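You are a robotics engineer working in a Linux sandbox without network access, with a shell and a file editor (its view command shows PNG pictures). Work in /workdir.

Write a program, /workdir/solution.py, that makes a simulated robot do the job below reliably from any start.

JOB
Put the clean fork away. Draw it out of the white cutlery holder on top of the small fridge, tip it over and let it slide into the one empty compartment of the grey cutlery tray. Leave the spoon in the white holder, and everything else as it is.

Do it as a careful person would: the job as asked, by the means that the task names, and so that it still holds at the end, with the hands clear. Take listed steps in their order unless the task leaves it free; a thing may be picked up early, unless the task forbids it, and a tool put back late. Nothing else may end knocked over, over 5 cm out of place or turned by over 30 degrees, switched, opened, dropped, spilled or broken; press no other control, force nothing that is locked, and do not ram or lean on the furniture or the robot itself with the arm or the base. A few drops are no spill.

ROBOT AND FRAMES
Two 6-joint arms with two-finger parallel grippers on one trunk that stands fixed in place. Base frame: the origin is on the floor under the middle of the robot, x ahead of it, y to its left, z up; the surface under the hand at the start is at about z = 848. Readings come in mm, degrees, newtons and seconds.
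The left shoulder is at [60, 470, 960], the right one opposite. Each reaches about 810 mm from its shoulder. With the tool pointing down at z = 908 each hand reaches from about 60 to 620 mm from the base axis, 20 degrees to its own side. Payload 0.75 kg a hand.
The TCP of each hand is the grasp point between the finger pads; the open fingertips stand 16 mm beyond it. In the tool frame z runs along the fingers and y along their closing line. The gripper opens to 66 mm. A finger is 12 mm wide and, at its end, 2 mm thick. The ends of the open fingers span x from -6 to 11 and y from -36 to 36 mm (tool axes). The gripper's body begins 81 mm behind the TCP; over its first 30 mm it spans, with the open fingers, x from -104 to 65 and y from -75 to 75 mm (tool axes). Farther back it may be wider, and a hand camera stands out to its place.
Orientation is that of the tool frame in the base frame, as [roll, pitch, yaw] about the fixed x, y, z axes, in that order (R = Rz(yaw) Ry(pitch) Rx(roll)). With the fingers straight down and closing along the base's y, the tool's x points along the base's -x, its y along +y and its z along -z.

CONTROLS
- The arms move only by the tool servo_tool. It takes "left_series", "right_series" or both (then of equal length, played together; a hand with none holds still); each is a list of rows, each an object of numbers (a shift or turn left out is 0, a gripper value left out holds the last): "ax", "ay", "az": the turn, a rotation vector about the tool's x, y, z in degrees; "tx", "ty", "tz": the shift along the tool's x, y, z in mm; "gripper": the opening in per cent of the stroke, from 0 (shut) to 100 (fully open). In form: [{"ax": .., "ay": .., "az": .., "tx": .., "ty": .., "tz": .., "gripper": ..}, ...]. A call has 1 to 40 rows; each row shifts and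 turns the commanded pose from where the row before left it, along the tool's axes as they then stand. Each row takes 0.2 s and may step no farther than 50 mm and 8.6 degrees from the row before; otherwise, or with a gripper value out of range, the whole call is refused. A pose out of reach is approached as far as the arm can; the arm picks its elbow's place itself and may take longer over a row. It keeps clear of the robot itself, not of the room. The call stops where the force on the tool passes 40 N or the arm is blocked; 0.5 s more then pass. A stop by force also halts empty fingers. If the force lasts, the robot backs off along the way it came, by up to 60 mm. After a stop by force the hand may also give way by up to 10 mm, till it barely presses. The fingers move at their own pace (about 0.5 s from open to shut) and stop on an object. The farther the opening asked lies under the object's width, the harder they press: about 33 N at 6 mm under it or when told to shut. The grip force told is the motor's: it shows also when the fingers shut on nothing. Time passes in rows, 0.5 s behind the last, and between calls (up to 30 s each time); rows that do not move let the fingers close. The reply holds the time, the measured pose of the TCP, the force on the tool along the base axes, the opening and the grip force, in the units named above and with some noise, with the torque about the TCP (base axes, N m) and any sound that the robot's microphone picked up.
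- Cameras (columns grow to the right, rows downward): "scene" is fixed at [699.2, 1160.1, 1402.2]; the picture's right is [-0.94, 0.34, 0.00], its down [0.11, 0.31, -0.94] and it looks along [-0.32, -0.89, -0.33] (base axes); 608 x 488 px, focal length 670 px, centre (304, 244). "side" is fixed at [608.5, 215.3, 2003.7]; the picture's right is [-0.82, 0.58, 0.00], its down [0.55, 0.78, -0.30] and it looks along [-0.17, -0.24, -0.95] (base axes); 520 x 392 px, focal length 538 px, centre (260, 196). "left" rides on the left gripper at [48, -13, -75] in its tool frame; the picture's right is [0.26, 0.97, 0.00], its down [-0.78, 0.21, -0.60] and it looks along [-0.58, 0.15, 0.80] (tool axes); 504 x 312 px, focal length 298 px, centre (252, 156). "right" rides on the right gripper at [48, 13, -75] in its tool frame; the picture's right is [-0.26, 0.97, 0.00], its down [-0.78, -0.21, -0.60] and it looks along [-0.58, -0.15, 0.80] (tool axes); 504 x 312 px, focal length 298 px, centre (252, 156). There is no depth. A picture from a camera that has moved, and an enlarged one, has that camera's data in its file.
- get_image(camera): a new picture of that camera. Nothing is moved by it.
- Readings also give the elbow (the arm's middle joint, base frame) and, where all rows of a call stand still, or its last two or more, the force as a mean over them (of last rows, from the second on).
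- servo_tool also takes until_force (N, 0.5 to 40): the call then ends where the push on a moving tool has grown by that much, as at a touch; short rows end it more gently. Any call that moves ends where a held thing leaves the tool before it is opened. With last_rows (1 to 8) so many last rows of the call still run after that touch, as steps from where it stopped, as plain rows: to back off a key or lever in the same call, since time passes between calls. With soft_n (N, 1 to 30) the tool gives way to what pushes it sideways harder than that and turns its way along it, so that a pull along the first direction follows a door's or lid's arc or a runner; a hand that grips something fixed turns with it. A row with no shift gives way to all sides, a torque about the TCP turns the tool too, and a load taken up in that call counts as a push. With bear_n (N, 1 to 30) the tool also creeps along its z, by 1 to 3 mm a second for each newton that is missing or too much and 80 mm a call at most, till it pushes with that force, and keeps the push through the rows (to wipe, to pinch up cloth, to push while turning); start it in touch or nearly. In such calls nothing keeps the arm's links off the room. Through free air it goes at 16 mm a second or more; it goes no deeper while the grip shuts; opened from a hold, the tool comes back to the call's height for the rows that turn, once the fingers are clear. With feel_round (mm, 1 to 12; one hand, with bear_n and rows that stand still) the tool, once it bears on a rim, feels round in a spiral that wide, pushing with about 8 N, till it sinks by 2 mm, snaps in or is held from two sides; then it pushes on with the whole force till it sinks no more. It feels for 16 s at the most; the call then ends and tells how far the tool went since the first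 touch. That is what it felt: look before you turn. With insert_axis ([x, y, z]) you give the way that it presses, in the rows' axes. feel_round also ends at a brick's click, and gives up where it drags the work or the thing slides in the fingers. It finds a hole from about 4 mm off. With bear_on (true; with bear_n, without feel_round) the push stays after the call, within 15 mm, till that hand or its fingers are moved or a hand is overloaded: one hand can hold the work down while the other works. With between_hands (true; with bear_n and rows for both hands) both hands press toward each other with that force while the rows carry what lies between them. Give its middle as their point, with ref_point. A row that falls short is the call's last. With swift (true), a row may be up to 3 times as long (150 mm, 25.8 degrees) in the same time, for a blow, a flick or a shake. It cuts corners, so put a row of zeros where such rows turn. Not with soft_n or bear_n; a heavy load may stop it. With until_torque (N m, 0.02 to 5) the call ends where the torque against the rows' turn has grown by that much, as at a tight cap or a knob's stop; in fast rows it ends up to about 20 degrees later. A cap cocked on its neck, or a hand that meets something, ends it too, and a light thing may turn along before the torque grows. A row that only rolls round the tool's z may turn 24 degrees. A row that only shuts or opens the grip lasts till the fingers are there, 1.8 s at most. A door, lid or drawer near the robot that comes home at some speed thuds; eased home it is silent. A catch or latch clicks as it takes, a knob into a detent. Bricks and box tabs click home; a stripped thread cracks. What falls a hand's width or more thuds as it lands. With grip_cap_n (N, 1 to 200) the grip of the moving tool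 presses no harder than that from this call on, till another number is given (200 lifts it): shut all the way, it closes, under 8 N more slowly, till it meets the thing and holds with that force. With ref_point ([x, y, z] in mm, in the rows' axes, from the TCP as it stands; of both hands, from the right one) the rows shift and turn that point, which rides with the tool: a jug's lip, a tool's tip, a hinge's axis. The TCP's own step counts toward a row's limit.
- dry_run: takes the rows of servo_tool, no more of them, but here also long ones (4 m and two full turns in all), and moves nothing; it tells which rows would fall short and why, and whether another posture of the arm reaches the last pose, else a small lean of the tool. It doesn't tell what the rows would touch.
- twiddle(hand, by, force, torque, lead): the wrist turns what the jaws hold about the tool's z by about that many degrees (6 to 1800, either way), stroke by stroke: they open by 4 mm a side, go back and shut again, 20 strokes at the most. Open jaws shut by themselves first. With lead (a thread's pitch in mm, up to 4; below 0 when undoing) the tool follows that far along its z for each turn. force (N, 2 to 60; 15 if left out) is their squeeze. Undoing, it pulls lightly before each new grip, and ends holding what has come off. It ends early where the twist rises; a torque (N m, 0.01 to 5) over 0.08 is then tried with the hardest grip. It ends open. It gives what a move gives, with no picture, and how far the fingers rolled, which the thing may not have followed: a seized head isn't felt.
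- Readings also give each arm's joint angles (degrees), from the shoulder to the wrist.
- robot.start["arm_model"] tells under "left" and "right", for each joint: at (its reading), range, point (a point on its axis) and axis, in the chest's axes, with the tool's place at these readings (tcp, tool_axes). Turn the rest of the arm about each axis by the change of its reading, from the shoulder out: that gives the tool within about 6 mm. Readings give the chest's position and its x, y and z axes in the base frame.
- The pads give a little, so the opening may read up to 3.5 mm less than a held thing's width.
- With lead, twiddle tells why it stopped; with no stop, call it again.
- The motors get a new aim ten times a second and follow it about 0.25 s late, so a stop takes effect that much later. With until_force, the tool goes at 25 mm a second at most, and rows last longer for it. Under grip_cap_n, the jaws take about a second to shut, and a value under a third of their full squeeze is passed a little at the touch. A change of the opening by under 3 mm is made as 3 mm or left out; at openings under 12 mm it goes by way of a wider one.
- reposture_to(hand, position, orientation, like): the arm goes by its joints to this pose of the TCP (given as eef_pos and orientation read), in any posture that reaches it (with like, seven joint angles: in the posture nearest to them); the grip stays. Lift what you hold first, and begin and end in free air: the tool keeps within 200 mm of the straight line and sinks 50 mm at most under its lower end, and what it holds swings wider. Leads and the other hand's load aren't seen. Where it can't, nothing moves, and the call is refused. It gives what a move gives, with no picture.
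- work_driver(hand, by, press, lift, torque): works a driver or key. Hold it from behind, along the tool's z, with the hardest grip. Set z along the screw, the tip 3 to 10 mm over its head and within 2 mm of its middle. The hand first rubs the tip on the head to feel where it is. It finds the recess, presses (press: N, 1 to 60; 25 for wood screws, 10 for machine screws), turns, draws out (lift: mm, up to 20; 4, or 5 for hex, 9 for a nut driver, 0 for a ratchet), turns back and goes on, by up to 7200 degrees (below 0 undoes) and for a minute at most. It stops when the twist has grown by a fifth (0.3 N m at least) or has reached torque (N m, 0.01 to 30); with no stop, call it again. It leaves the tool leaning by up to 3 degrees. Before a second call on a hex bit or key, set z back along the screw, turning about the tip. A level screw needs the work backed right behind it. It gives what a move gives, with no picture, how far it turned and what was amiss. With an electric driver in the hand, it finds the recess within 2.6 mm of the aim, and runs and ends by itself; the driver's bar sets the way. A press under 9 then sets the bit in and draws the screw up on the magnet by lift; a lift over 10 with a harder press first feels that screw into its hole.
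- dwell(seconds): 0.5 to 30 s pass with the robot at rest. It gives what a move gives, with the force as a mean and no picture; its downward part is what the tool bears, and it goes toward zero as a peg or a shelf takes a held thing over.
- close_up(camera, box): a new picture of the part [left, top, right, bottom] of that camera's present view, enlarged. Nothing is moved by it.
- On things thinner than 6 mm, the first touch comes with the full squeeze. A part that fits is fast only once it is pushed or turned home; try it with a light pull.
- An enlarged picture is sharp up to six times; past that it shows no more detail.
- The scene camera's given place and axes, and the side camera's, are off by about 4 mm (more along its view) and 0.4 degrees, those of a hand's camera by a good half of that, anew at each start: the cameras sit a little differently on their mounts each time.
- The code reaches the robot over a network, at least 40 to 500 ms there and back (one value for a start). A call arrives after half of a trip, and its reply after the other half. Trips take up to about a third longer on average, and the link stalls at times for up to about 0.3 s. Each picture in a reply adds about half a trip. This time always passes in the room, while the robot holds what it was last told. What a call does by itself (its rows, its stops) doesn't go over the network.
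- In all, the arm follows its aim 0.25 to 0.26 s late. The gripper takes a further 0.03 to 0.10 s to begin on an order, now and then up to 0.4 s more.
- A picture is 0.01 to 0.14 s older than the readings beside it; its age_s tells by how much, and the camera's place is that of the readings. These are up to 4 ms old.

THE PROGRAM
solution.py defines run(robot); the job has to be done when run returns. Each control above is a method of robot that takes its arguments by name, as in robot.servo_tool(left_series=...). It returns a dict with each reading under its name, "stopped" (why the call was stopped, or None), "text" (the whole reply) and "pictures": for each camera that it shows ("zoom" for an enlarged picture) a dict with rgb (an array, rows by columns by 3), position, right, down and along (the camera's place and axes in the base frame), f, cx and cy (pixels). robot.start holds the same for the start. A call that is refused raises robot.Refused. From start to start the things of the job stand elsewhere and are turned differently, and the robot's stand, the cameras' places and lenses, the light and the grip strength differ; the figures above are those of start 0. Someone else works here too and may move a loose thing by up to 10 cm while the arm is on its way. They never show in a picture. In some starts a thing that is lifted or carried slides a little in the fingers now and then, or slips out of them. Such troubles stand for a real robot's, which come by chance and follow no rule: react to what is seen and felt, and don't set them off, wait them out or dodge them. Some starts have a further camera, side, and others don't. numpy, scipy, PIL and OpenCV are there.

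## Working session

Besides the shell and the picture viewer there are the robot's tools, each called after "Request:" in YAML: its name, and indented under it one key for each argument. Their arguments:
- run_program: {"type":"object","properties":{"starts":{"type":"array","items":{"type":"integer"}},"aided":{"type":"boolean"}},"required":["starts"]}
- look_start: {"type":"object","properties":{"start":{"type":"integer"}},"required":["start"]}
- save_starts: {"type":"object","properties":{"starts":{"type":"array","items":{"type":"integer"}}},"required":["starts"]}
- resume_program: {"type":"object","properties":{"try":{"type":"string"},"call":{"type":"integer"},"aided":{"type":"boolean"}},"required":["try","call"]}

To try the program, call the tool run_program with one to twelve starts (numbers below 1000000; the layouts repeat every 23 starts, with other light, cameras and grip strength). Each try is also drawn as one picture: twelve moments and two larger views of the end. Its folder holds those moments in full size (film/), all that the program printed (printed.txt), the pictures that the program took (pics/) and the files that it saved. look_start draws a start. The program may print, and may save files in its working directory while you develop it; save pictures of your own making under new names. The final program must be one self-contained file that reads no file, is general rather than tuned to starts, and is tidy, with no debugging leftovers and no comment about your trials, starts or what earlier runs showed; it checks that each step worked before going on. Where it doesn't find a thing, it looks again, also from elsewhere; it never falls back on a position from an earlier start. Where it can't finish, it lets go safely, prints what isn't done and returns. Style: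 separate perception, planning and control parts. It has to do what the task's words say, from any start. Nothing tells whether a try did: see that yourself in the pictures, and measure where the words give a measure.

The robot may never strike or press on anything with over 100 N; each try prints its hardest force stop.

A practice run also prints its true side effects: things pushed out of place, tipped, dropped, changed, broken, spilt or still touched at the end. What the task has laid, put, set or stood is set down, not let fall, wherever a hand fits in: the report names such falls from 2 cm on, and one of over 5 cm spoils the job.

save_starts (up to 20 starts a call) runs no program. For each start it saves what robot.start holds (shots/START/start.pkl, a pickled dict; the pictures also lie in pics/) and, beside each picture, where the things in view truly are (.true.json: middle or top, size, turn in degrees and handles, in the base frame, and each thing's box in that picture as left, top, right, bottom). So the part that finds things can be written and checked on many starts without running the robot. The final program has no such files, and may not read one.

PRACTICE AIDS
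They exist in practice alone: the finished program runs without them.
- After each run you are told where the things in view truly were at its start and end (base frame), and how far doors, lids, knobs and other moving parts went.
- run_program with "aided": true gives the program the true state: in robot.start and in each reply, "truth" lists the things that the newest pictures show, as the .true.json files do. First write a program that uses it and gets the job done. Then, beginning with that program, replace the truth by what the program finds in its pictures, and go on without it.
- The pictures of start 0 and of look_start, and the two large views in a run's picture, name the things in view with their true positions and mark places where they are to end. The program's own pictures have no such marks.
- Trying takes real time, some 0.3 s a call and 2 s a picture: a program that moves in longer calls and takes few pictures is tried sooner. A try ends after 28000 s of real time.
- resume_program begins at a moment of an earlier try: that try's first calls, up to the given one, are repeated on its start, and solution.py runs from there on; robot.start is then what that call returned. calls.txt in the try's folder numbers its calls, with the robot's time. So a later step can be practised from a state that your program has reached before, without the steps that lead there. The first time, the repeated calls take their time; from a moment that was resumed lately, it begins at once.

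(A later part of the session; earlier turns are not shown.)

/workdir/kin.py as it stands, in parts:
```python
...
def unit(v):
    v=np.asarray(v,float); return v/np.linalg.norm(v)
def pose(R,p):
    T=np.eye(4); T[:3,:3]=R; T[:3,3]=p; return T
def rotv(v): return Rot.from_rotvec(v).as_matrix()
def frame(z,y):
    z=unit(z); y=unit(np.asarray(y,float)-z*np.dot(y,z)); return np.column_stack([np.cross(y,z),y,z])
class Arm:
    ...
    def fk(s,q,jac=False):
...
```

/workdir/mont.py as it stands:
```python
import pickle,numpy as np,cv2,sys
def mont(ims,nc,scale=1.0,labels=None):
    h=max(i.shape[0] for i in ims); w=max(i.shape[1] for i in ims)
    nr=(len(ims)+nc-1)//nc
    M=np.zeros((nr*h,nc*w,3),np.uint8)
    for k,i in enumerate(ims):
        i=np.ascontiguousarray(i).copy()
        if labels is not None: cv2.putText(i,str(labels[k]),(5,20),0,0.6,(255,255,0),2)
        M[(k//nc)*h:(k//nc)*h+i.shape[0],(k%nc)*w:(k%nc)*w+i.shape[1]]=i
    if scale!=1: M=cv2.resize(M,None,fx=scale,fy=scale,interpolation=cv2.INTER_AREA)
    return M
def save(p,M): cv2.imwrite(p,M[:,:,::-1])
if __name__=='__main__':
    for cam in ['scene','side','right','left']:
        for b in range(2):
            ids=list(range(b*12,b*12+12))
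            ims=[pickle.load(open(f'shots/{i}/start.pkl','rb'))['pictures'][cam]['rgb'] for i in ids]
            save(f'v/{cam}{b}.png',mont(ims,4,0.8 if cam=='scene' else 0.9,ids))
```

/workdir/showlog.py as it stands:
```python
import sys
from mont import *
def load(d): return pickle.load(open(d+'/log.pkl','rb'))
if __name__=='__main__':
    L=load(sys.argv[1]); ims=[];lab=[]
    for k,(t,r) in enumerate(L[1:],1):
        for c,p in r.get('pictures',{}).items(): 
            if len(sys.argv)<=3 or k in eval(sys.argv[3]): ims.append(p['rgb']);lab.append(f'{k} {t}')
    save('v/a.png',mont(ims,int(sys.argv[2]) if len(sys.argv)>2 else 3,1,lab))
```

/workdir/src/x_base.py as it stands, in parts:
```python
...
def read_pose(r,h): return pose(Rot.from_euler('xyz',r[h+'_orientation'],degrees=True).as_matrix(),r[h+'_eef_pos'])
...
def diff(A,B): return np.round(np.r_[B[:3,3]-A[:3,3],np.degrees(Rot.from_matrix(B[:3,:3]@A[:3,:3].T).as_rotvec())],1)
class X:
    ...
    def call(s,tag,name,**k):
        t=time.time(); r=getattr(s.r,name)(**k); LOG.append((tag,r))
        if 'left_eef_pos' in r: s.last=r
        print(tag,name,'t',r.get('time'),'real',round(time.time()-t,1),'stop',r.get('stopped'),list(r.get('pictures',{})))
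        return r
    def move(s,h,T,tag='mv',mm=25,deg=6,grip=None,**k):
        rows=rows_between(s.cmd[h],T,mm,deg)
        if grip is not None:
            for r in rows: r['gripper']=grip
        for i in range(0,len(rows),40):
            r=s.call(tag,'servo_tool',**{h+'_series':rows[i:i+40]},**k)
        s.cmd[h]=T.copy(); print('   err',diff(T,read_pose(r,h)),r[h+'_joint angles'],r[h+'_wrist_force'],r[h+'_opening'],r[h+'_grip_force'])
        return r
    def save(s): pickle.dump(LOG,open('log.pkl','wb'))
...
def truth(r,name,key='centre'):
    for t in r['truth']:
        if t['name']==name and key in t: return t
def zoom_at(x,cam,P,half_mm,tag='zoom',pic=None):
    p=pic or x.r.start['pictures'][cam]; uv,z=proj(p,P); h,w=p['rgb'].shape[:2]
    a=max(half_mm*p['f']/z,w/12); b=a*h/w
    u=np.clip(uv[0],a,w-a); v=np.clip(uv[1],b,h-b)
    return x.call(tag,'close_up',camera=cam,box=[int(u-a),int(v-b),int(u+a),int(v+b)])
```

```bash
cd /workdir; cat >> src/x_base.py <<'E'
def go(x,h,T,tag='go',tol=1.5,n=3,keep=False,**k):
    C=T
    if keep:
        M=read_pose(x.last,h); C=pose(T[:3,:3]@M[:3,:3].T@x.cmd[h][:3,:3],T[:3,3]+x.cmd[h][:3,3]-M[:3,3])
    r=x.move(h,C,tag,**k); r['cmd']=C;r['hand']=h
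    for i in range(n):
        M=read_pose(r,h); e=T[:3,3]-M[:3,3]
        if np.linalg.norm(e)<tol or r['stopped']: break
        C=pose(T[:3,:3]@M[:3,:3].T@C[:3,:3],C[:3,3]+e)
        r=x.move(h,C,tag+'+'); r['cmd']=C;r['hand']=h
    print('  ',tag,'final',diff(T,read_pose(r,h)))
    return r
def cam_in_tool(start,h):
    p=start['pictures'][h]; return np.linalg.inv(read_pose(start,h))@pose(Rot.from_matrix(np.column_stack([p['right'],p['down'],p['along']])).as_matrix(),p['position'])
def fork_axis(t):
    a,e=np.radians([t['yaw'],t['tilt']]); return np.array([np.cos(a)*np.cos(e),np.sin(a)*np.cos(e),np.sin(e)])
def report(x,r,tag):
    print('  TRUE',tag,[(t['name'],t['centre'],t['yaw'],t['tilt']) for t in r['truth'] if t['name'] in('fork','cutlery holder','tablespoon','cutlery tray') and 'centre' in t])
E
cat > src/e3.py <<'E'
def run(robot):
    x=X(robot); VIEWS=True
    try:
        r=robot.start; report(x,r,'start')
        t=truth(r,'fork'); f=np.array(t['centre'])+[-25,9,57]
        R=frame((.05,-.9,-.4),(-1,0,-.22))
        if r['left_eef_pos'][1]<400: x.move('left',pose(x.cmd['left'][:3,:3],[350,300,1150]),'up',40,8)
        r=go(x,'left',pose(R,f-R[:,2]*100+[0,0,30]),'L100',n=0,mm=40,deg=8)
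        r=x.call('img','get_image',camera='left'); report(x,r,'L100')
        t=truth(r,'fork'); f=np.array(t['centre'])+fork_axis(t)*62
        r=go(x,'left',pose(R,f-R[:,2]*40+[1,0,0]),'L40',grip=70)
        r=x.call('img','get_image',camera='left'); report(x,r,'L40')
        t=truth(r,'fork'); f=np.array(t['centre'])+fork_axis(t)*62
        r=go(x,'left',pose(R,f+[1,0,0]),'L0',mm=10,keep=True)
        r=x.call('img','get_image',camera='left'); report(x,r,'L0')
        r=x.move('left',x.cmd['left'],'shut',grip=0); report(x,r,'shut')
        r=go(x,'left',pose(R,f+[-25,10,165]),'lift',mm=12,n=1,tol=5); report(x,r,'lift')
        if r['left_opening']<1: print('LOST',r['text']); x.call('img','get_image',camera='side'); return
        a=np.array([.696,.696,.174]); w=rotv(a*np.radians(30))@np.array([-.707,.707,0]); up=np.cross(a,w)
        r=go(x,'left',pose(frame(-.51*a-.86*w,up),[510,-20,1125]),'carry',n=1,tol=5); report(x,r,'carry')
        if r['left_opening']<1: print('LOST',r['text']); x.call('img','get_image',camera='side'); return
        r=x.call('img','get_image',camera='side'); report(x,r,'hand')
        t=truth(r,'fork'); c=np.array(t['centre']); a=fork_axis(t)
        if a@(read_pose(x.last,'left')[:3,3]-c)<0: a=-a
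        up=unit(up-a*(up@a)); w=np.cross(up,a); print(a,w,up)
        zoom_at(x,'side',c,130); zoom_at(x,'scene',c,130)
        G=c-a*40
        if VIEWS:
          for th,back,sh in((0,70,-60),(15,80,-60),(30,80,-60)):
            th=np.radians(th); Rr=frame(-up*np.cos(th)+a*np.sin(th),w)
            r=go(x,'right',pose(Rr,G-Rr[:,2]*back-Rr[:,0]*sh),'view',n=0)
            r=x.call('img','get_image',camera='right'); report(x,r,'view')
            zoom_at(x,'right',c,80,pic=r['pictures']['right'])
        th=np.radians(30); Rr=frame(-up*np.cos(th)+a*np.sin(th),w)
        r=go(x,'right',pose(Rr,G-Rr[:,2]*40),'pre')
        r=x.call('img','get_image',camera='right'); report(x,r,'pre')
        r=go(x,'right',pose(Rr,G-Rr[:,2]*2),'in',keep=True,mm=10)
        r=x.call('img','get_image',camera='right'); report(x,r,'in')
        zoom_at(x,'side',c,100); zoom_at(x,'scene',c,100)
        r=x.move('right',x.cmd['right'],'shut',grip=0); report(x,r,'shut')
        r=x.call('img','get_image',camera='right')
        r=x.move('left',x.cmd['left'],'open',grip=60); report(x,r,'open')
        r=x.call('img','get_image',camera='left')
        T=x.cmd['left'].copy(); T[:3,3]-=T[:3,2]*70; r=x.move('left',T,'back'); report(x,r,'back')
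        r=x.call('img','get_image',camera='left')
        T[:3,3]+=[-60,150,40]; r=x.move('left',T,'back'); 
        g=np.array(truth(r,'cutlery tray','top')['top']); Rr=frame((.5,0,-.866),(0,1,0))
        r=go(x,'right',pose(Rr,g+[-65,0,100]),'over',n=1); report(x,r,'over')
        r=x.call('img','get_image',camera='right'); report(x,r,'over')
        r=go(x,'right',pose(Rr,g+[-65,0,22]),'down',mm=10); report(x,r,'down')
        r=x.call('img','get_image',camera='right'); report(x,r,'down')
        zoom_at(x,'scene',g,130)
        r=x.move('right',x.cmd['right'],'open',grip=45); report(x,r,'open')
        r=go(x,'right',pose(Rr,g+[-110,0,130]),'up',n=0)
        r=go(x,'right',pose(frame((0,0,-1),(0,1,0)),g+[-170,-20,170]),'look',n=0,grip=100)
        r=x.call('img','get_image',camera='right'); report(x,r,'end')
        zoom_at(x,'side',g,150)
    finally: x.save()
E
cat kin.py src/x_base.py src/e3.py > solution.py
```

```text
(no output)
```

Request:
run_program:
  starts: [19]
  aided: true

```text
start 19: the program crashed; ended at 23 s after 20 calls; force stops 0; side effects: table fork is still touched; picture: runs/005_start19/film.png
truly, at the start (base frame, mm): fork middle [535.0, 136.0, 947.0], turned 160.0 degrees; cutlery tray top [574.0, -122.0, 854.0], turned 90.0 degrees; tablespoon middle [533.0, 95.0, 951.0], turned -175.0 degrees; cutlery holder middle [541.0, 110.0, 917.0], turned 90.0 degrees; bottle opener middle [399.0, -250.0, 866.0], turned 94.0 degrees; teaspoon middle [515.0, -1.0, 861.0], turned -180.0 degrees; spoon middle [561.0, -197.0, 863.0], turned 179.0 degrees; cutlery tray middle [541.0, -170.0, 870.0], turned 90.0 degrees; spoon middle [591.0, -240.0, 863.0], turned -179.0 degrees; spoon middle [575.0, -278.0, 885.0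], turned 89.0 degrees; teaspoon middle [631.0, -52.0, 861.0], turned -180.0 degrees; teaspoon middle [633.0, -22.0, 861.0], turned -180.0 degrees
truly, at the end (base frame, mm): fork middle [466.0, 22.0, 1096.0], turned 33.0 degrees; cutlery tray top [574.0, -122.0, 854.0], turned 90.0 degrees; tablespoon middle [533.0, 93.0, 951.0], turned -170.0 degrees; cutlery holder middle [540.0, 110.0, 917.0], turned 90.0 degrees; teaspoon middle [515.0, -1.0, 861.0], turned -180.0 degrees; bottle opener middle [399.0, -250.0, 866.0], turned 94.0 degrees; teaspoon middle [633.0, -22.0, 861.0], turned -180.0 degrees; teaspoon middle [631.0, -52.0, 861.0], turned -180.0 degrees; cutlery tray middle [541.0, -170.0, 870.0], turned 90.0 degrees; spoon middle [561.0, -197.0, 863.0], turned 179.0 degrees; spoon middle [591.0, -240.0, 863.0], turned -179.0 degrees; spoon middle [575.0, -278.0, 885.0], turned 89.0 degrees
  err [-11.2  63.2  19.8   4.  -34.9 -20.6] [32.4, 22.8, 0.0, 63.7, 52.9, 52.0, 175.0] [-7.9, 6.3, -1.6] 2.6 33.2
carry+ servo_tool t 20.0 real 0.9 stop None []
   err [-22.8 125.4  39.6   7.8 -69.3 -40.8] [32.5, 22.8, 0.0, 63.7, 52.9, 51.8, 175.7] [-7.4, 6.7, -1.5] 2.6 32.5
   carry final [-11.6  62.2  19.8   3.8 -34.4 -20.3]
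  TRUE carry [('fork', [466.0, 22.0, 1096.0], 33.0, 131), ('tablespoon', [533.0, 93.0, 951.0], -170.0, 63), ('cutlery holder', [540.0, 110.0, 917.0], 90.0, 0), ('cutlery tray', [541.0, -170.0, 870.0], 90.0, 0)]
img get_image t None real 1.1 stop None ['side']
  TRUE hand [('fork', [466.0, 22.0, 1096.0], 33.0, 131), ('tablespoon', [533.0, 93.0, 951.0], -170.0, 63), ('cutlery holder', [540.0, 110.0, 917.0], 90.0, 0), ('cutlery tray', [541.0, -170.0, 870.0], 90.0, 0)]
[-0.5502174  -0.35731536  0.75470958] [-0.05730823 -0.88553075 -0.4610326 ] [ 0.83305257 -0.29691922  0.46675732]
zoom close_up t None real 0.8 stop None ['zoom']
zoom close_up t None real 0.9 stop None ['zoom']
view servo_tool t 22.2 real 1.6 stop None []
   err [-262.3 -121.9   20.7   67.   -31.7  122.3] [55.9, 37.9, 0.0, 31.2, 1.0, 125.0, 79.3] [-18.2, -26.8, -15.8] 66.0 0.1
   view final [-262.3 -121.9   20.7   67.   -31.7  122.3]
img get_image t None real 0.8 stop None ['right']
  TRUE view [('fork', [466.0, 22.0, 1096.0], 33.0, 131), ('tablespoon', [533.0, 93.0, 951.0], -170.0, 63), ('cutlery holder', [540.0, 110.0, 917.0], 90.0, 0), ('cutlery tray', [541.0, -170.0, 870.0], 90.0, 0)]
Traceback (most recent call last):
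  File "solution.py", line 125, in run
    zoom_at(x,'right',c,80,pic=r['pictures']['right'])
    ~~~~~~~^^^^^^^^^^^^^^^^^^^^^^^^^^^^^^^^^^^^^^^^^^^
  File "solution.py", line 74, in zoom_at
    return x.call(tag,'close_up',camera=cam,box=[int(u-a),int(v-b),int(u+a),int(v+b)])
           ~~~~~~^^^^^^^^^^^^^^^^^^^^^^^^^^^^^^^^^^^^^^^^^^^^^^^^^^^^^^^^^^^^^^^^^^^^^
  File "solution.py", line 51, in call
    t=time.time(); r=getattr(s.r,name)(**k); LOG.append((tag,r))
                     ~~~~~~~~~~~~~~~~~^^^^^
Refused: -185 is not a number from 0 to 504
```

```bash
cd /workdir; cat > aik.py <<'E'
from kin import *
def aik(T,side):
    sg=1 if side=='left' else -1
    S=np.array([60,470*sg,960.]); L1,L2,L3=305.9,300,199.8
    W=T[:3,3]-L3*T[:3,2]-S; az=np.arctan2(W[1],W[0]); r=np.linalg.norm(W); rc=min(r,605.8)
    el=np.arctan2(np.hypot(W[0],W[1]),W[2])
    a1=el-np.arccos((L1**2+rc**2-L2**2)/(2*L1*rc)); a2=el+np.arccos((L2**2+rc**2-L1**2)/(2*L2*rc))
    F=rotv([0,0,az])@rotv([0,a2,0]); M=F.T@T[:3,:3]
    q5=np.arccos(np.clip(M[2,2],-1,1)); q4=np.arctan2(M[1,2],M[0,2]); q6=np.arctan2(M[2,1],-M[2,0])
    q=np.degrees([-sg*az,a1,a2-a1,-sg*q4,q5,-sg*q6]); q[1]-=11.25;q[2]+=11.25
    return q,r
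if __name__=='__main__':
    import pickle
    s=pickle.load(open('shots/0/start.pkl','rb'))
    for h in('left','right'):
        A=Arm(s,h); q=[30,20,70,40,50,60]; print(aik(A.fk(q),h))
E
python3 aik.py
cat > t3.py <<'E'
from aik import *
from scipy.optimize import differential_evolution as de
np.set_printoptions(precision=0,suppress=True,linewidth=170)
def build(p,phi,side,th=30,gap=100):
    P=p[:3]; az,el,ro=np.radians(p[3:])
    a=np.array([np.cos(az)*np.cos(el),np.sin(az)*np.cos(el),np.sin(el)]) # handle->tines
    w=rotv(a*ro)@np.array([-np.sin(az),np.cos(az),0]); up=np.cross(a,w) # right hand comes from 'up'
    n=up*side # concave side
    wl=np.cross(a,n) # side on which the left hand is
    ph=np.radians(phi); TL=pose(frame(-a*np.cos(ph)-wl*np.sin(ph),-n),P)
    t=np.radians(th); TR=pose(frame(-up*np.cos(t)+a*np.sin(t),w),P-a*gap)
    return TL,TR,a
pts=np.array([[x,y,z,1] for x,y,z in[(0,75,-81),(0,-75,-81),(-110,25,-100),(-110,-25,-100),(65,0,-81),(0,0,16)]]).T
def cost(p,phi,side,v=False):
    TL,TR,a=build(p,phi,side); qL,rL=aik(TL,'left'); qR,rR=aik(TR,'right')
    h=lambda x:max(x,0)**2
    c=h(rL-560)+h(rR-560)+h(35-qL[4])*4+h(35-qR[4])*4+h(qL[4]-105)*4+h(qR[4]-105)*4+h(abs(qL[5])-150)*4+h(abs(qR[5])-150)*4+h(abs(qL[3])-130)*4+h(abs(qR[3])-130)*4
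    if qL[5]<-100: c+=1e4
    zl=(TL@pts)[2].min(); zr=(TR@pts)[2].min()
    c+=h(1065-zl)+h(1000-zr)
    com=p[:3]-60*a; c+=0.02*(h(520-com[0])+h(com[1]+60))+0.3*com[2]
    if v: print(phi,side,'c',round(c),p,'com',com,'L',qL,round(rL),'R',qR,round(rR),'zR',TR[:3,2]*100,'zL',TL[:3,2]*100)
    return c
for phi in(50,60,75,90):
  for side in(1,-1):
    r=de(cost,[(350,650),(-200,150),(1000,1250),(-30,260),(-40,89),(-80,80)],args=(phi,side),maxiter=120,popsize=12,seed=1,tol=1e-3,polish=False); cost(r.x,phi,side,True)
E
python3 t3.py; grep -E "TRUE|final" runs/005_start19/printed.txt | cut -c1-220
```

```text
(array([29.99310166, 19.96228571, 70.04194084, 39.95214236, 49.9760726 ,
       60.05696393]), np.float64(527.8973090546555))
(array([30.00995322, 19.98293877, 70.03935041, 39.95798341, 49.95272844,
       60.08030689]), np.float64(527.9040311504888))
50 1 c 323 [ 473.  -20. 1075.  138.    0.  -53.] com [ 517.  -61. 1074.] L [41. 31. 56. 37. 52.  1.] 559 R [  24.   33.   56.   54.   65. -141.] 560 zR [  9.  85. -53.] zL [ 16. -78. -61.]
50 -1 c 313 [ 524.   -9. 1076.   83.   32.   23.] com [ 518.  -60. 1044.] L [ 49.  32.  56. -17.  40. -84.] 560 R [ 22.  41.  58.  67.  80. -74.] 556 zR [-22.  88. -41.] zL [ 65. -47. -59.]
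60 1 c 326 [ 474.  -19. 1074.  138.  -12.  -56.] com [ 518.  -59. 1087.] L [41. 32. 56. 39. 53. -8.] 560 R [  27.   30.   56.   45.   60. -144.] 560 zR [ 20.  79. -58.] zL [ 15. -79. -60.]
60 -1 c 314 [ 533.  -10. 1079.   73.   33.   22.] com [ 519.  -58. 1046.] L [ 49.  32.  56. -22.  37. -86.] 560 R [ 23.  33.  73.  71.  67. -77.] 521 zR [ -6.  92. -40.] zL [ 70. -46. -55.]
75 1 c 332 [ 481.  -24. 1074.  137.  -32.  -62.] com [ 518.  -59. 1106.] L [ 41.  32.  56.  38.  50. -20.] 560 R [  31.   25.   56.   30.   54. -148.] 559 zR [ 37.  70. -61.] zL [ 18. -79. -58.]
75 -1 c 316 [ 542.  -13. 1082.   59.   33.   25.] com [ 516.  -56. 1050.] L [ 50.  34.  56. -31.  35. -84.] 560 R [ 26.  25.  85.  76.  53. -75.] 485 zR [ 11.  91. -39.] zL [ 75. -44. -49.]
90 1 c 353 [ 456.  -18. 1075.  142.  -40.  -61.] com [ 493.  -46. 1114.] L [ 43.  30.  56.  31.  56. -14.] 560 R [  35.   23.   56.   24.   56. -150.] 560 zR [ 37.  67. -64.] zL [ 15. -72. -67.]
90 -1 c 321 [ 547.  -13. 1091.   52.   26.   28.] com [ 513.  -55. 1065.] L [ 51.  34.  56. -44.  35. -69.] 560 R [ 28.  20.  85.  65.  48. -57.] 486 zR [ 17.  86. -47.] zL [ 82. -39. -42.]
  TRUE start [('fork', [535.0, 136.0, 947.0], 160.0, 66), ('tablespoon', [533.0, 95.0, 951.0], -175.0, 64), ('cutlery holder', [541.0, 110.0, 917.0], 90.0, 0), ('cutlery tray', [541.0, -170.0, 870.0], 90.0, 0)]
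   L100 final [-1.8  0.9  4.8 -0.1 -0.5 -0.6]
  TRUE L100 [('fork', [535.0, 136.0, 947.0], 160.0, 66), ('tablespoon', [533.0, 95.0, 951.0], -175.0, 64), ('cutlery holder', [541.0, 110.0, 917.0], 90.0, 0), ('cutlery tray', [541.0, -170.0, 870.0], 90.0, 0)]
   L40 final [-0.2 -1.   0.3 -0.2 -0.2 -0.1]
  TRUE L40 [('fork', [535.0, 136.0, 947.0], 160.0, 66), ('tablespoon', [533.0, 95.0, 951.0], -175.0, 64), ('cutlery holder', [541.0, 110.0, 917.0], 90.0, 0), ('cutlery tray', [541.0, -170.0, 870.0], 90.0, 0)]
   L0 final [ 0.9 -0.4 -0.5  0.2  0.3  0.3]
  TRUE L0 [('fork', [535.0, 136.0, 947.0], 160.0, 66), ('tablespoon', [533.0, 95.0, 951.0], -175.0, 64), ('cutlery holder', [541.0, 110.0, 917.0], 90.0, 0), ('cutlery tray', [541.0, -170.0, 870.0], 90.0, 0)]
  TRUE shut [('fork', [540.0, 136.0, 948.0], 158.0, 68), ('tablespoon', [533.0, 95.0, 951.0], -175.0, 64), ('cutlery holder', [541.0, 110.0, 917.0], 90.0, 0), ('cutlery tray', [541.0, -170.0, 870.0], 90.0, 0)]
   lift final [ 0.1  1.2 -0.3  0.3 -0.1 -0.3]
  TRUE lift [('fork', [511.0, 148.0, 1110.0], 156.0, 71), ('tablespoon', [533.0, 95.0, 951.0], -176.0, 64), ('cutlery holder', [541.0, 110.0, 917.0], 90.0, 0), ('cutlery tray', [541.0, -170.0, 870.0], 90.0, 0)]
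   carry final [-11.6  62.2  19.8   3.8 -34.4 -20.3]
  TRUE carry [('fork', [466.0, 22.0, 1096.0], 33.0, 131), ('tablespoon', [533.0, 93.0, 951.0], -170.0, 63), ('cutlery holder', [540.0, 110.0, 917.0], 90.0, 0), ('cutlery tray', [541.0, -170.0, 870.0], 90.0, 0)]
  TRUE hand [('fork', [466.0, 22.0, 1096.0], 33.0, 131), ('tablespoon', [533.0, 93.0, 951.0], -170.0, 63), ('cutlery holder', [540.0, 110.0, 917.0], 90.0, 0), ('cutlery tray', [541.0, -170.0, 870.0], 90.0, 0)]
   view final [-262.3 -121.9   20.7   67.   -31.7  122.3]
  TRUE view [('fork', [466.0, 22.0, 1096.0], 33.0, 131), ('tablespoon', [533.0, 93.0, 951.0], -170.0, 63), ('cutlery holder', [540.0, 110.0, 917.0], 90.0, 0), ('cutlery tray', [541.0, -170.0, 870.0], 90.0, 0)]
```

```bash
cd /workdir; cat > t4.py <<'E'
exec(open('t3.py').read().split('def cost')[0])
def cost(p,phi,side,lo,hi,v=False):
    TL,TR,a=build(p,phi,side,25); qL,rL=aik(TL,'left'); qR,rR=aik(TR,'right')
    h=lambda x:max(x,0)**2
    c=h(rL-570)+h(rR-570)+h(35-qL[4])*4+h(35-qR[4])*4+h(qL[4]-105)*4+h(qR[4]-105)*4+h(qL[5]-hi)*4+h(lo-qL[5])*4+h(abs(qR[5])-150)*4+h(abs(qL[3])-130)*4+h(abs(qR[3])-130)*4
    zl=(TL@pts)[2].min(); zr=(TR@pts)[2].min()
    c+=h(1065-zl)+h(1020-zr)
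    com=p[:3]-60*a; c+=0.02*(h(520-com[0])+h(com[1]+60))+0.3*com[2]
    if v: print(phi,side,'c',round(c),p,'com',com,'L',qL,round(rL),'R',qR,round(rR),'zR',TR[:3,2]*100,'zL',TL[:3,2]*100,'ray',(TR[:3,2]*.9-TR[:3,0]*.44)*100)
    return c
for phi in(60,70,80):
  for lo,hi,azm in((60,160,60),(-155,0,45),(-155,0,60)):
    r=de(cost,[(350,650),(-200,150),(1000,1250),(-40,azm),(15,89),(-80,80)],args=(phi,-1,lo,hi),maxiter=120,popsize=12,seed=1,tol=1e-3,polish=False); cost(r.x,phi,-1,lo,hi,True)
E
python3 t4.py
```

```text
60 -1 c 329 [ 560.  -16. 1122.   50.   25.   -6.] com [ 524.  -58. 1097.] L [ 35.  36.  57.  82.  35. 160.] 558 R [ 40.  15.  81.   3.  35. -11.] 498 zR [ 56.  52. -64.] zL [ 34. -93. -13.] ray [ 68.  70. -24.]
60 -1 c 324 [ 547.  -13. 1092.   45.   26.   17.] com [ 509.  -51. 1066.] L [  37.   36.   51.   42.   41. -155.] 570 R [ 35.  16.  87.  44.  35. -37.] 478 zR [ 35.  73. -59.] zL [ 35. -82. -45.] ray [ 55.  81. -19.]
60 -1 c 315 [ 545.  -15. 1079.   60.   30.   25.] com [ 519.  -60. 1049.] L [  44.   35.   51.    6.   38. -114.] 570 R [ 26.  26.  78.  62.  57. -62.] 506 zR [  6.  86. -51.] zL [ 55. -62. -56.] ray [ 26.  96. -11.]
70 -1 c 330 [ 561.  -27. 1124.   38.   26.   -3.] com [ 518.  -60. 1098.] L [ 35.  39.  53.  83.  37. 160.] 567 R [ 45.  13.  82. -15.  35.  15.] 493 zR [ 64.  44. -63.] zL [ 31. -94. -10.] ray [ 79.  57. -23.]
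70 -1 c 316 [ 553.  -19. 1082.   45.   31.   25.] com [ 516.  -56. 1052.] L [  43.   36.   51.   13.   35. -130.] 570 R [ 31.  19.  90.  65.  38. -58.] 469 zR [ 29.  82. -49.] zL [ 54. -67. -51.] ray [ 50.  87. -10.]
70 -1 c 315 [ 545.  -12. 1076.   60.   28.   29.] com [ 518.  -57. 1048.] L [ 48.  35.  51. -15.  40. -93.] 570 R [ 25.  29.  74.  63.  63. -60.] 517 zR [ -1.  87. -49.] zL [ 67. -48. -57.] ray [ 21.  97. -11.]
80 -1 c 330 [ 564.  -32. 1126.   28.   27.    1.] com [ 517.  -57. 1099.] L [ 36.  40.  51.  81.  35. 160.] 570 R [ 48.  14.  82. -26.  36.  34.] 494 zR [ 69.  39. -61.] zL [ 33. -94. -10.] ray [ 86.  47. -20.]
80 -1 c 316 [ 553.  -19. 1080.   45.   29.   30.] com [ 516.  -56. 1051.] L [  47.   36.   51.  -11.   35. -105.] 570 R [ 29.  21.  88.  67.  44. -57.] 476 zR [ 21.  85. -48.] zL [ 66. -54. -52.] ray [ 45.  89. -10.]
80 -1 c 315 [ 548.  -16. 1080.   54.   29.   30.] com [ 517.  -58. 1051.] L [ 50.  36.  51. -28.  39. -85.] 570 R [ 26.  25.  80.  66.  56. -60.] 499 zR [  7.  88. -48.] zL [ 74. -43. -51.] ray [30. 95. -9.]
```

```bash
cd /workdir; cat > t5.py <<'E'
exec(open('t4.py').read().split('for phi in')[0])
for p in [(540,-20,1140,25,35,0),(540,-20,1140,30,35,0),(545,-20,1135,30,35,-8),(530,-10,1140,20,38,0),(550,-20,1135,35,32,-5)]:
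    cost(np.array(p,float),70,-1,0,160,True)
E
python3 t5.py
python3 - <<'E'
s=open('/workdir/src/e3.py').read()
s=s.replace("R=frame((.05,-.9,-.4),(-1,0,-.22))","R=frame((.08,-.95,-.30),(-1,0,-.22))")
s=s.replace("""        r=go(x,'left',pose(R,f+[-25,10,165]),'lift',mm=12,n=1,tol=5); report(x,r,'lift')""","""        r=go(x,'left',pose(R,f+[-12,4,70]),'lift',mm=12,n=0); report(x,r,'lift')
        r=go(x,'left',pose(frame((.3,-.93,-.18),(-1,0,-.2)),f+[-25,6,195]),'lift',mm=15,n=1,tol=5); report(x,r,'lift')""")
s=s.replace("a=np.array([.696,.696,.174]); w=rotv(a*np.radians(30))@np.array([-.707,.707,0]); up=np.cross(a,w)","a=np.array([.709,.41,.574]); w=rotv(a*np.radians(-5))@np.array([-.5,.866,0]); up=np.cross(a,w)")
s=s.replace("pose(frame(-.51*a-.86*w,up),[510,-20,1125])","pose(frame(-.34*a-.94*w,up),[540,-20,1140])")
s=s.replace("((0,70,-60),(15,80,-60),(30,80,-60))","((-10,70,-20),(10,80,-30),(25,80,-40))").replace("th=np.radians(30); Rr","th=np.radians(25); Rr").replace("frame((.5,0,-.866),(0,1,0))","frame((.423,0,-.906),(0,1,0))")
open('/workdir/src/e3.py','w').write(s)
E
cat kin.py src/x_base.py src/e3.py > solution.py
```

```text
70 -1 c 590 [ 540.  -20. 1140.   25.   35.    0.] com [ 495.  -41. 1106.] L [ 33.  41.  43.  70.  51. 164.] 583 R [ 54.  14.  87. -50.  33.  60.] 478 zR [ 78.  37. -50.] zL [ 14. -97. -20.] ray [91. 42. -7.]
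70 -1 c 632 [ 540.  -20. 1140.   30.   35.    0.] com [ 497.  -45. 1106.] L [ 35.  37.  50.  70.  44. 163.] 571 R [ 51.  12.  90. -43.  27.  51.] 470 zR [ 75.  43. -50.] zL [ 23. -95. -20.] ray [87. 50. -7.]
70 -1 c 378 [ 545.  -20. 1135.   30.   35.   -8.] com [ 502.  -45. 1101.] L [ 33.  40.  49.  83.  48. 150.] 574 R [ 54.  15.  87. -54.  35.  58.] 479 zR [ 81.  32. -49.] zL [ 16. -98.  -9.] ray [91. 42. -6.]
70 -1 c 526 [ 530.  -10. 1140.   20.   38.    0.] com [ 486.  -26. 1103.] L [ 32.  40.  43.  71.  57. 160.] 582 R [ 58.  17.  85. -61.  39.  75.] 484 zR [ 84.  30. -45.] zL [  7. -98. -21.] ray [94. 34. -2.]
70 -1 c 455 [ 550.  -20. 1135.   35.   32.   -5.] com [ 508.  -49. 1103.] L [ 34.  37.  54.  81.  41. 154.] 565 R [ 49.  13.  87. -35.  30.  37.] 479 zR [ 73.  42. -54.] zL [ 26. -96. -11.] ray [ 85.  52. -12.]
```

Request:
run_program:
  starts: [19]
  aided: true

```text
start 19: the program ran to its end; ended at 66 s after 62 calls; force stops 0; side effects: cutlery holder tipped; table spoon on the floor; cutlery tray was pushed out of place; table spoon was pushed out of place; cutlery holder was pushed out of place; picture: runs/006_start19/film.png
truly, at the start (base frame, mm): fork middle [535.0, 136.0, 947.0], turned 160.0 degrees; cutlery tray top [574.0, -122.0, 854.0], turned 90.0 degrees; tablespoon middle [533.0, 95.0, 951.0], turned -175.0 degrees; cutlery holder middle [541.0, 110.0, 917.0], turned 90.0 degrees; bottle opener middle [399.0, -250.0, 866.0], turned 94.0 degrees; teaspoon middle [515.0, -1.0, 861.0], turned -180.0 degrees; spoon middle [561.0, -197.0, 863.0], turned 179.0 degrees; cutlery tray middle [541.0, -170.0, 870.0], turned 90.0 degrees; spoon middle [591.0, -240.0, 863.0], turned -179.0 degrees; spoon middle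 [575.0, -278.0, 885.0], turned 89.0 degrees; teaspoon middle [631.0, -52.0, 861.0], turned -180.0 degrees; teaspoon middle [633.0, -22.0, 861.0], turned -180.0 degrees
truly, at the end (base frame, mm): fork middle [472.0, 114.0, 873.0], turned 40.0 degrees; cutlery tray top [509.0, 3.0, 854.0], turned 93.0 degrees; tablespoon middle [515.0, 224.0, 6.0], turned 65.0 degrees; bottle opener middle [340.0, -136.0, 866.0], turned 96.0 degrees; spoon middle [486.0, -99.0, 863.0], turned 162.0 degrees; cutlery tray middle [479.0, -47.0, 870.0], turned 93.0 degrees; teaspoon middle [445.0, 119.0, 861.0], turned -178.0 degrees; spoon middle [514.0, -162.0, 887.0], turned 106.0 degrees; spoon middle [531.0, -122.0, 863.0], turned 178.0 degrees; teaspoon middle [563.0, 73.0, 861.0], turned -178.0 degrees; teaspoon middle [564.0, 103.0, 861.0], turned -179.0 degrees
rk', [532.0, -11.0, 873.0], 42.0, 163), ('tablespoon', [534.0, 97.0, 951.0], -173.0, 64), ('cutlery tray', [541.0, -170.0, 870.0], 90.0, 0), ('cutlery holder', [542.0, 113.0, 917.0], 91.0, 0)]
down servo_tool t 52.5 real 3.5 stop None []
   err [-117.6   39.4   95.2  -12.6  -33.9  -48. ] [67.4, 47.4, 0.0, 51.8, -54.9, 106.1, 113.9] [-10.8, -27.6, -3.0] 0.0 25.3
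down+ servo_tool t 55.3 real 2.3 stop None []
   err [-166.   -57.5  169.   -13.4  -33.7  -48.1] [38.6, 13.1, 0.0, 97.8, -20.1, 51.7, 49.0] [15.4, 13.2, 0.8] 0.0 26.3
down+ servo_tool t 57.1 real 2.1 stop None []
   err [ -87.7 -154.5  225.1  -12.3  -34.   -48.4] [29.6, 33.2, 0.0, 69.7, -14.9, 55.2, 35.4] [-20.6, -10.7, -3.2] 0.0 25.8
down+ servo_tool t 59.0 real 2.3 stop None []
   err [  51.9 -168.3  206.3  -12.2  -34.8  -49.1] [33.7, 70.1, 0.0, 14.2, -14.5, 73.7, 35.7] [-8.6, -8.9, 4.9] 0.0 25.2
   down final [139.6 -13.8 -18.8   0.7  -1.3  -0.6]
  TRUE down [('fork', [549.0, 46.0, 873.0], 47.0, 163), ('tablespoon', [533.0, 116.0, 951.0], -165.0, 64), ('cutlery tray', [576.0, -110.0, 870.0], 97.0, 0), ('cutlery holder', [539.0, 135.0, 917.0], 97.0, 0)]
img get_image t None real 0.9 stop None ['right']
  TRUE down [('fork', [549.0, 46.0, 873.0], 47.0, 163), ('tablespoon', [533.0, 116.0, 951.0], -165.0, 64), ('cutlery tray', [576.0, -110.0, 870.0], 97.0, 0), ('cutlery holder', [539.0, 135.0, 917.0], 97.0, 0)]
zoom close_up t None real 1.3 stop None ['zoom']
open servo_tool t 60.4 real 1.7 stop None []
   err [  57.  -169.8  215.5  -11.3  -35.9  -49.8] [33.4, 70.2, 0.0, 12.5, -14.7, 73.7, 35.6] [4.0, -1.0, 10.4] 29.4 0.0
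  TRUE open [('fork', [548.0, 62.0, 873.0], 48.0, 163), ('tablespoon', [529.0, 143.0, 948.0], -180.0, 64), ('cutlery tray', [576.0, -96.0, 870.0], 97.0, 0), ('cutlery holder', [535.0, 157.0, 913.0], 95.0, 6)]
up servo_tool t 64.1 real 5.5 stop None []
   err [-102.2   96.1   27.2  -10.7  -30.4  -42.2] [72.2, 61.2, 0.0, 15.5, -58.9, 117.5, 93.2] [-3.4, -13.4, 0.8] 30.0 0.0
   up final [-102.2   96.1   27.2  -10.7  -30.4  -42.2]
look servo_tool t 65.1 real 1.3 stop None []
   err [-55.8 121.4 -18.5 -19.  -49.9 -40.2] [72.8, 61.0, 0.0, 14.5, -54.4, 118.7, 94.5] [0.2, -6.7, -0.2] 66.0 0.1
   look final [-55.8 121.4 -18.5 -19.  -49.9 -40.2]
img get_image t None real 0.8 stop None ['right']
  TRUE end [('fork', [472.0, 114.0, 873.0], 40.0, 163), ('tablespoon', [515.0, 224.0, 6.0], 65.0, 5), ('cutlery tray', [479.0, -47.0, 870.0], 93.0, 0)]
zoom close_up t None real 0.6 stop None ['zoom']
```

```bash
cd /workdir; grep -vE "get_image|close_up" runs/006_start19/printed.txt | sed -n '18,105p' | sed -E "s/, \('tablespoon.*//; s/servo_tool//" | cut -c1-170; python3 - <<'E'
from showlog import *
L=load('runs/006_start19'); print([(k,t) for k,(t,r) in enumerate(L) if r.get('pictures')])
E
```

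```text
L0  t 10.6 real 0.9 stop None []
   err [-1.9  0.6  1.4 -0.1  0.4 -0.3] [17.0, 26.7, 0.0, 90.3, 82.8, 62.9, 55.1] [-14.2, 6.9, 0.8] 46.0 0.0
L0+  t 11.4 real 0.5 stop None []
   err [-1.3  1.6  1.4  0.   0.6 -0.2] [17.2, 27.1, 0.0, 89.9, 83.1, 62.9, 55.0] [-14.2, 4.7, 1.5] 46.0 0.0
   L0 final [0.6 1.  0.1 0.1 0.2 0.1]
  TRUE L0 [('fork', [535.0, 136.0, 947.0], 160.0, 66)
shut  t 12.9 real 1.1 stop None []
   err [-0.7  0.7  2.5 -0.3  0.1 -0.2] [17.2, 27.1, 0.0, 89.8, 83.6, 62.9, 54.4] [-11.9, 5.4, 1.7] 2.7 33.2
  TRUE shut [('fork', [540.0, 135.0, 947.0], 154.0, 69)
lift  t 14.9 real 1.7 stop None []
   err [  2.4  -0.1 -17.8   0.4   1.8   0.4] [17.2, 21.2, 0.0, 88.5, 79.1, 64.1, 64.9] [-0.8, -0.8, -8.4] 2.7 32.9
   lift final [  2.4  -0.1 -17.8   0.4   1.8   0.4]
  TRUE lift [('fork', [526.0, 139.0, 997.0], 153.0, 71)
lift  t 17.4 real 2.0 stop None []
   err [  5.8   1.6 -17.2   0.1   2.   -0.2] [19.3, 7.3, 0.0, 88.4, 80.4, 53.0, 78.2] [1.4, 1.5, -7.5] 2.7 32.5
lift+  t 18.2 real 1.1 stop None []
   err [  7.5   1.1 -16.7   0.3   2.3  -0. ] [20.0, 6.1, 0.0, 86.9, 78.8, 52.1, 79.8] [1.9, 1.3, -7.4] 2.7 33.5
   lift final [ 1.7 -0.5  0.6  0.2  0.3  0.1]
  TRUE lift [('fork', [519.0, 139.0, 1143.0], 157.0, 68)
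carry  t 21.5 real 2.6 stop None []
   err [ 2.3  3.2 -1.1  0.2  0.3  0.1] [33.3, 38.2, 0.0, 50.5, 78.3, 46.5, 154.6] [-18.3, 14.2, -5.7] 2.7 33.0
   carry final [ 2.3  3.2 -1.1  0.2  0.3  0.1]
  TRUE carry [('fork', [510.0, -47.0, 1093.0], 42.0, 136)
  TRUE hand [('fork', [511.0, -47.0, 1092.0], 42.0, 136)
[-0.53457365 -0.48133228  0.69465837] [ 0.83982486 -0.21066932  0.50031254] [-0.09447337  0.85084527  0.51685308]
view  t 24.5 real 2.0 stop None []
   err [-165.8  -94.2   -9.2   12.6   36.8   69.5] [61.5, 45.6, 0.0, 15.2, -23.6, 119.9, 88.1] [-4.1, -8.4, -1.2] 66.0 0.0
   view final [-165.8  -94.2   -9.2   12.6   36.8   69.5]
  TRUE view [('fork', [510.0, -47.0, 1093.0], 42.0, 136)
view  t 26.3 real 1.3 stop None []
   err [-209.9  -93.2   -1.5   12.8   37.1   69.7] [70.9, 46.0, 0.0, 24.9, -43.0, 116.3, 92.0] [-2.4, -6.8, -0.9] 66.0 0.0
   view final [-209.9  -93.2   -1.5   12.8   37.1   69.7]
  TRUE view [('fork', [510.0, -48.0, 1093.0], 42.0, 136)
view  t 28.2 real 1.2 stop None []
   err [-237.   -82.3   -4.2   12.8   37.2   69.3] [75.7, 47.9, 0.0, 35.1, -55.0, 113.6, 98.5] [1.7, 8.1, 6.9] 66.0 0.1
   view final [-237.   -82.3   -4.2   12.8   37.2   69.3]
  TRUE view [('fork', [510.0, -48.0, 1093.0], 42.0, 136)
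pre  t 29.9 real 1.2 stop None []
   err [-169.3  -71.   -38.9   11.    38.7   68.4] [70.7, 42.5, 0.0, 47.1, -54.8, 107.0, 99.4] [11.3, 33.3, 5.0] 66.0 0.2
pre+  t 30.9 real 1.6 stop None []
   err [-337.9 -128.8  -60.8   21.1   71.5  131.5] [71.0, 58.6, 0.0, 14.6, -63.5, 120.0, 89.5] [-3.1, -11.1, 1.1] 66.0 0.1
pre+  t 31.8 real 0.9 stop None []
   err [-507.  -186.8  -83.1  -19.8  -66.  -119.1] [71.0, 59.1, 0.0, 13.8, -63.7, 120.3, 89.6] [-2.1, -9.3, 1.4] 66.0 0.0
pre+  t 32.6 real 0.9 stop None []
   err [-677.4 -247.1 -104.2  -10.3  -33.4  -57.5] [71.0, 59.3, 0.0, 13.3, -64.4, 121.2, 89.5] [-1.3, -7.9, 2.2] 66.0 0.0
   pre final [-170.4  -60.3  -21.1   11.3   33.1   61. ]
  TRUE pre [('fork', [511.0, -48.0, 1092.0], 43.0, 136)
in  t 33.6 real 0.9 stop None []
   err [-8.428e+02 -2.713e+02 -1.177e+02 -1.000e-01 -6.000e-01  3.000e+00] [71.1, 59.4, 0.0, 13.0, -64.9, 121.5, 89.8] [0.1, -2.8, 3.2] 66.0 0.1
in+  t 34.5 real 0.9 stop None []
   err [-1008.5  -294.8  -141.6     9.1    33.2    62.6] [71.1, 59.7, 0.0, 15.1, -64.4, 121.4, 91.1] [-1.5, -5.7, -2.2] 66.0 0.1
in+  t 35.4 real 0.7 stop None []
   err [-1174.1  -318.8  -162.3    18.4    67.    122.3] [71.1, 59.7, 0.0, 14.3, -64.6, 121.5, 90.8] [-1.9, -7.0, -0.9] 66.0 0.0
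in+  t 36.2 real 1.2 stop None []
   err [-1339.9  -343.2  -182.9   -20.3   -73.1  -129.9] [71.1, 59.8, 0.0, 14.1, -64.7, 121.7, 90.9] [1.8, 2.7, -0.8] 66.0 0.1
   in final [-165.9  -24.3  -20.6   10.7   32.7   59.7]
  TRUE in [('fork', [511.0, -48.0, 1092.0], 43.0, 136)
shut  t 38.1 real 1.0 stop None []
   err [-1340.6  -344.6  -176.1   -19.7   -72.6  -130.7] [71.1, 59.8, 0.0, 12.6, -65.4, 122.2, 90.2] [-0.2, -5.5, 3.8] 0.0 25.7
  TRUE shut [('fork', [511.0, -48.0, 1092.0], 43.0, 136)
open  t 39.8 real 1.3 stop None []
   err [ 2.9  2.  -1.8  0.3  0.1  0.1] [33.4, 38.5, 0.0, 50.1, 78.1, 46.3, 154.6] [-10.3, 6.9, -3.1] 39.8 0.3
  TRUE open [('fork', [531.0, -12.0, 873.0], 42.0, 163)
back  t 41.3 real 1.6 stop None []
   err [  5.4  -3.4 -18.5   0.6   1.5   0.2] [28.0, 28.4, 0.0, 68.6, 85.1, 50.7, 144.3] [18.7, -11.6, 0.9] 39.8 0.0
  TRUE back [('fork', [532.0, -11.0, 873.0], 42.0, 163)
back  t 43.5 real 1.7 stop None []
   err [ 8.  -2.2 -7.3 -0.5  1.3  0.3] [11.9, 5.7, 0.0, 93.2, 86.1, 66.4, 140.1] [15.8, -5.5, 2.1] 39.8 0.0
over  t 44.5 real 1.0 stop None []
over  t 45.3 real 0.8 stop None []
   err [-145.1   73.7   84.   -12.5  -34.7  -48.1] [71.3, 60.5, 0.0, 14.0, -64.7, 122.1, 92.9] [-2.0, -7.3, 1.8] 0.0 25.8
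over+  t 48.3 real 2.4 stop None []
   err [-239.5  -24.9  168.6  -13.4  -34.2  -48.1] [42.7, 2.6, 0.0, 94.3, -18.2, 66.3, 47.8] [13.3, 14.1, 4.5] 0.0 26.0
   over final [-94.4 -98.6  84.6  -0.5   0.7  -0.4]
  TRUE over [('fork', [532.0, -11.0, 873.0], 42.0, 163)
  TRUE over [('fork', [532.0, -11.0, 873.0], 42.0, 163)
down  t 52.5 real 3.5 stop None []
   err [-117.6   39.4   95.2  -12.6  -33.9  -48. ] [67.4, 47.4, 0.0, 51.8, -54.9, 106.1, 113.9] [-10.8, -27.6, -3.0] 0.0 25.3
down+  t 55.3 real 2.3 stop None []
   err [-166.   -57.5  169.   -13.4  -33.7  -48.1] [38.6, 13.1, 0.0, 97.8, -20.1, 51.7, 49.0] [15.4, 13.2, 0.8] 0.0 26.3
down+  t 57.1 real 2.1 stop None []
   err [ -87.7 -154.5  225.1  -12.3  -34.   -48.4] [29.6, 33.2, 0.0, 69.7, -14.9, 55.2, 35.4] [-20.6, -10.7, -3.2] 0.0 25.8
down+  t 59.0 real 2.3 stop None []
   err [  51.9 -168.3  206.3  -12.2  -34.8  -49.1] [33.7, 70.1, 0.0, 14.2, -14.5, 73.7, 35.7] [-8.6, -8.9, 4.9] 0.0 25.2
   down final [139.6 -13.8 -18.8   0.7  -1.3  -0.6]
  TRUE down [('fork', [549.0, 46.0, 873.0], 47.0, 163)
  TRUE down [('fork', [549.0, 46.0, 873.0], 47.0, 163)
open  t 60.4 real 1.7 stop None []
[(0, 'start'), (3, 'img'), (8, 'img'), (11, 'img'), (17, 'img'), (18, 'zoom'), (19, 'zoom'), (21, 'img'), (22, 'zoom'), (24, 'img'), (25, 'zoom'), (27, 'img'), (28, 'zoom'), (33, 'img'), (38, 'img'), (39, 'zoom'), (40, 'zoom'), (42, 'img'), (44, 'img'), (46, 'img'), (51, 'img'), (56, 'img'), (57, 'zoom'), (61, 'img'), (62, 'zoom')]
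```

```bash
cd /workdir; python3 - <<'E'
from showlog import *
L=load('runs/006_start19')
r=L[20][1]; print({k:v for k,v in r.items() if k not in('truth','text','cmd') and not k.startswith('left')}); print(r['text'][:300]); print(L[43][1]['text'][-400:]); print(L[43][1].keys())
s=open('/workdir/src/x_base.py').read()
s=s.replace("a,e=np.radians([t['yaw'],t['tilt']]);","a,e=np.radians([t['yaw'],min(t['tilt'],180-t['tilt'])]);")
s=s.replace("        return r\n    def save","        d=diff(T,read_pose(r,h))\n        if r['stopped'] or np.abs(d[:3]).max()>35 or np.abs(d[3:]).max()>6: print(r['text']); raise RuntimeError('off')\n        return r\n    def save")
open('/workdir/src/x_base.py','w').write(s)
s=open('/workdir/src/e3.py').read()
s=s.replace("pose(frame(-.34*a-.94*w,up),[540,-20,1140])","pose(frame(-.45*a-.89*w,up)@rotv([0,0,-.12]),[540,-20,1140])")
open('/workdir/src/e3.py','w').write(s)
E
cat kin.py src/x_base.py src/e3.py > solution.py
```

```text
{'stopped': None, 'time': 24.5, 'right_eef_pos': [363.8, -56.7, 1087.2], 'right_orientation': [179.2, 20.5, 141.4], 'right_wrist_force': [-4.1, -8.4, -1.2], 'right_torque': [0.31, -0.11, 0.23], 'right_opening': 66.0, 'right_grip_force': 0.0, 'right_joint angles': [61.5, 45.6, 0.0, 15.2, -23.6, 119.9, 88.1], 'right_elbow': [181.9, -245.0, 1128.0], 'right hand out of reach, approached as far as the arm can': 'row 8 (row 8: the arm is stretched; short by 9.0 mm and 3.0 degrees)', "right joints allow a turn about the tool's z of": [90.0, -260.0], 'chest position': [-0.1, -0.0, 960.3], 'chest axes': [[1.0, 0.0, 0.0], [0.0, 1.0, 0.0], [0.0, 0.0, 1.0]], 'pictures': {}, 'hand': 'right'}
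time: 24.5
left_eef_pos: [542.4, -17.5, 1139.0]
left_orientation: [99.2, -34.3, 5.7]
left_wrist_force: [-13.9, 9.8, -2.9]
left_torque: [0.13, -0.03, -0.3]
left_opening: 2.7
left_grip_force: 33.1
left_joint angles: [33.4, 38.3, 0.0, 50.4, 78.3, 46.4, 154.3]
left_elbow: [254.0, 342.0, 1157.9]
right_ee
ce: [-1.3, -5.2, 2.0]
right_mean force: [-0.68, -5.21, 3.41]
right_torque: [0.13, -0.07, 0.22]
right_opening: 0.0
right_grip_force: 25.9
right_joint angles: [71.1, 59.9, 0.0, 12.5, -65.4, 122.2, 90.2]
right_elbow: [154.0, -196.0, 1059.0]
left joints allow a turn about the tool's z of: [330.0, -20.0]
chest position: [-0.1, -0.0, 960.3]
chest axes: [[1.0, 0.0, 0.0], [0.0, 1.0, 0.0], [0.0, 0.0, 1.0]]
dict_keys(['stopped', 'text', 'time', 'left_eef_pos', 'left_orientation', 'left_wrist_force', 'left_mean force', 'left_torque', 'left_opening', 'left_grip_force', 'left_joint angles', 'left_elbow', 'right_eef_pos', 'right_orientation', 'right_wrist_force', 'right_mean force', 'right_torque', 'right_opening', 'right_grip_force', 'right_joint angles', 'right_elbow', "left joints allow a turn about the tool's z of", 'chest position', 'chest axes', 'truth', 'pictures'])
```

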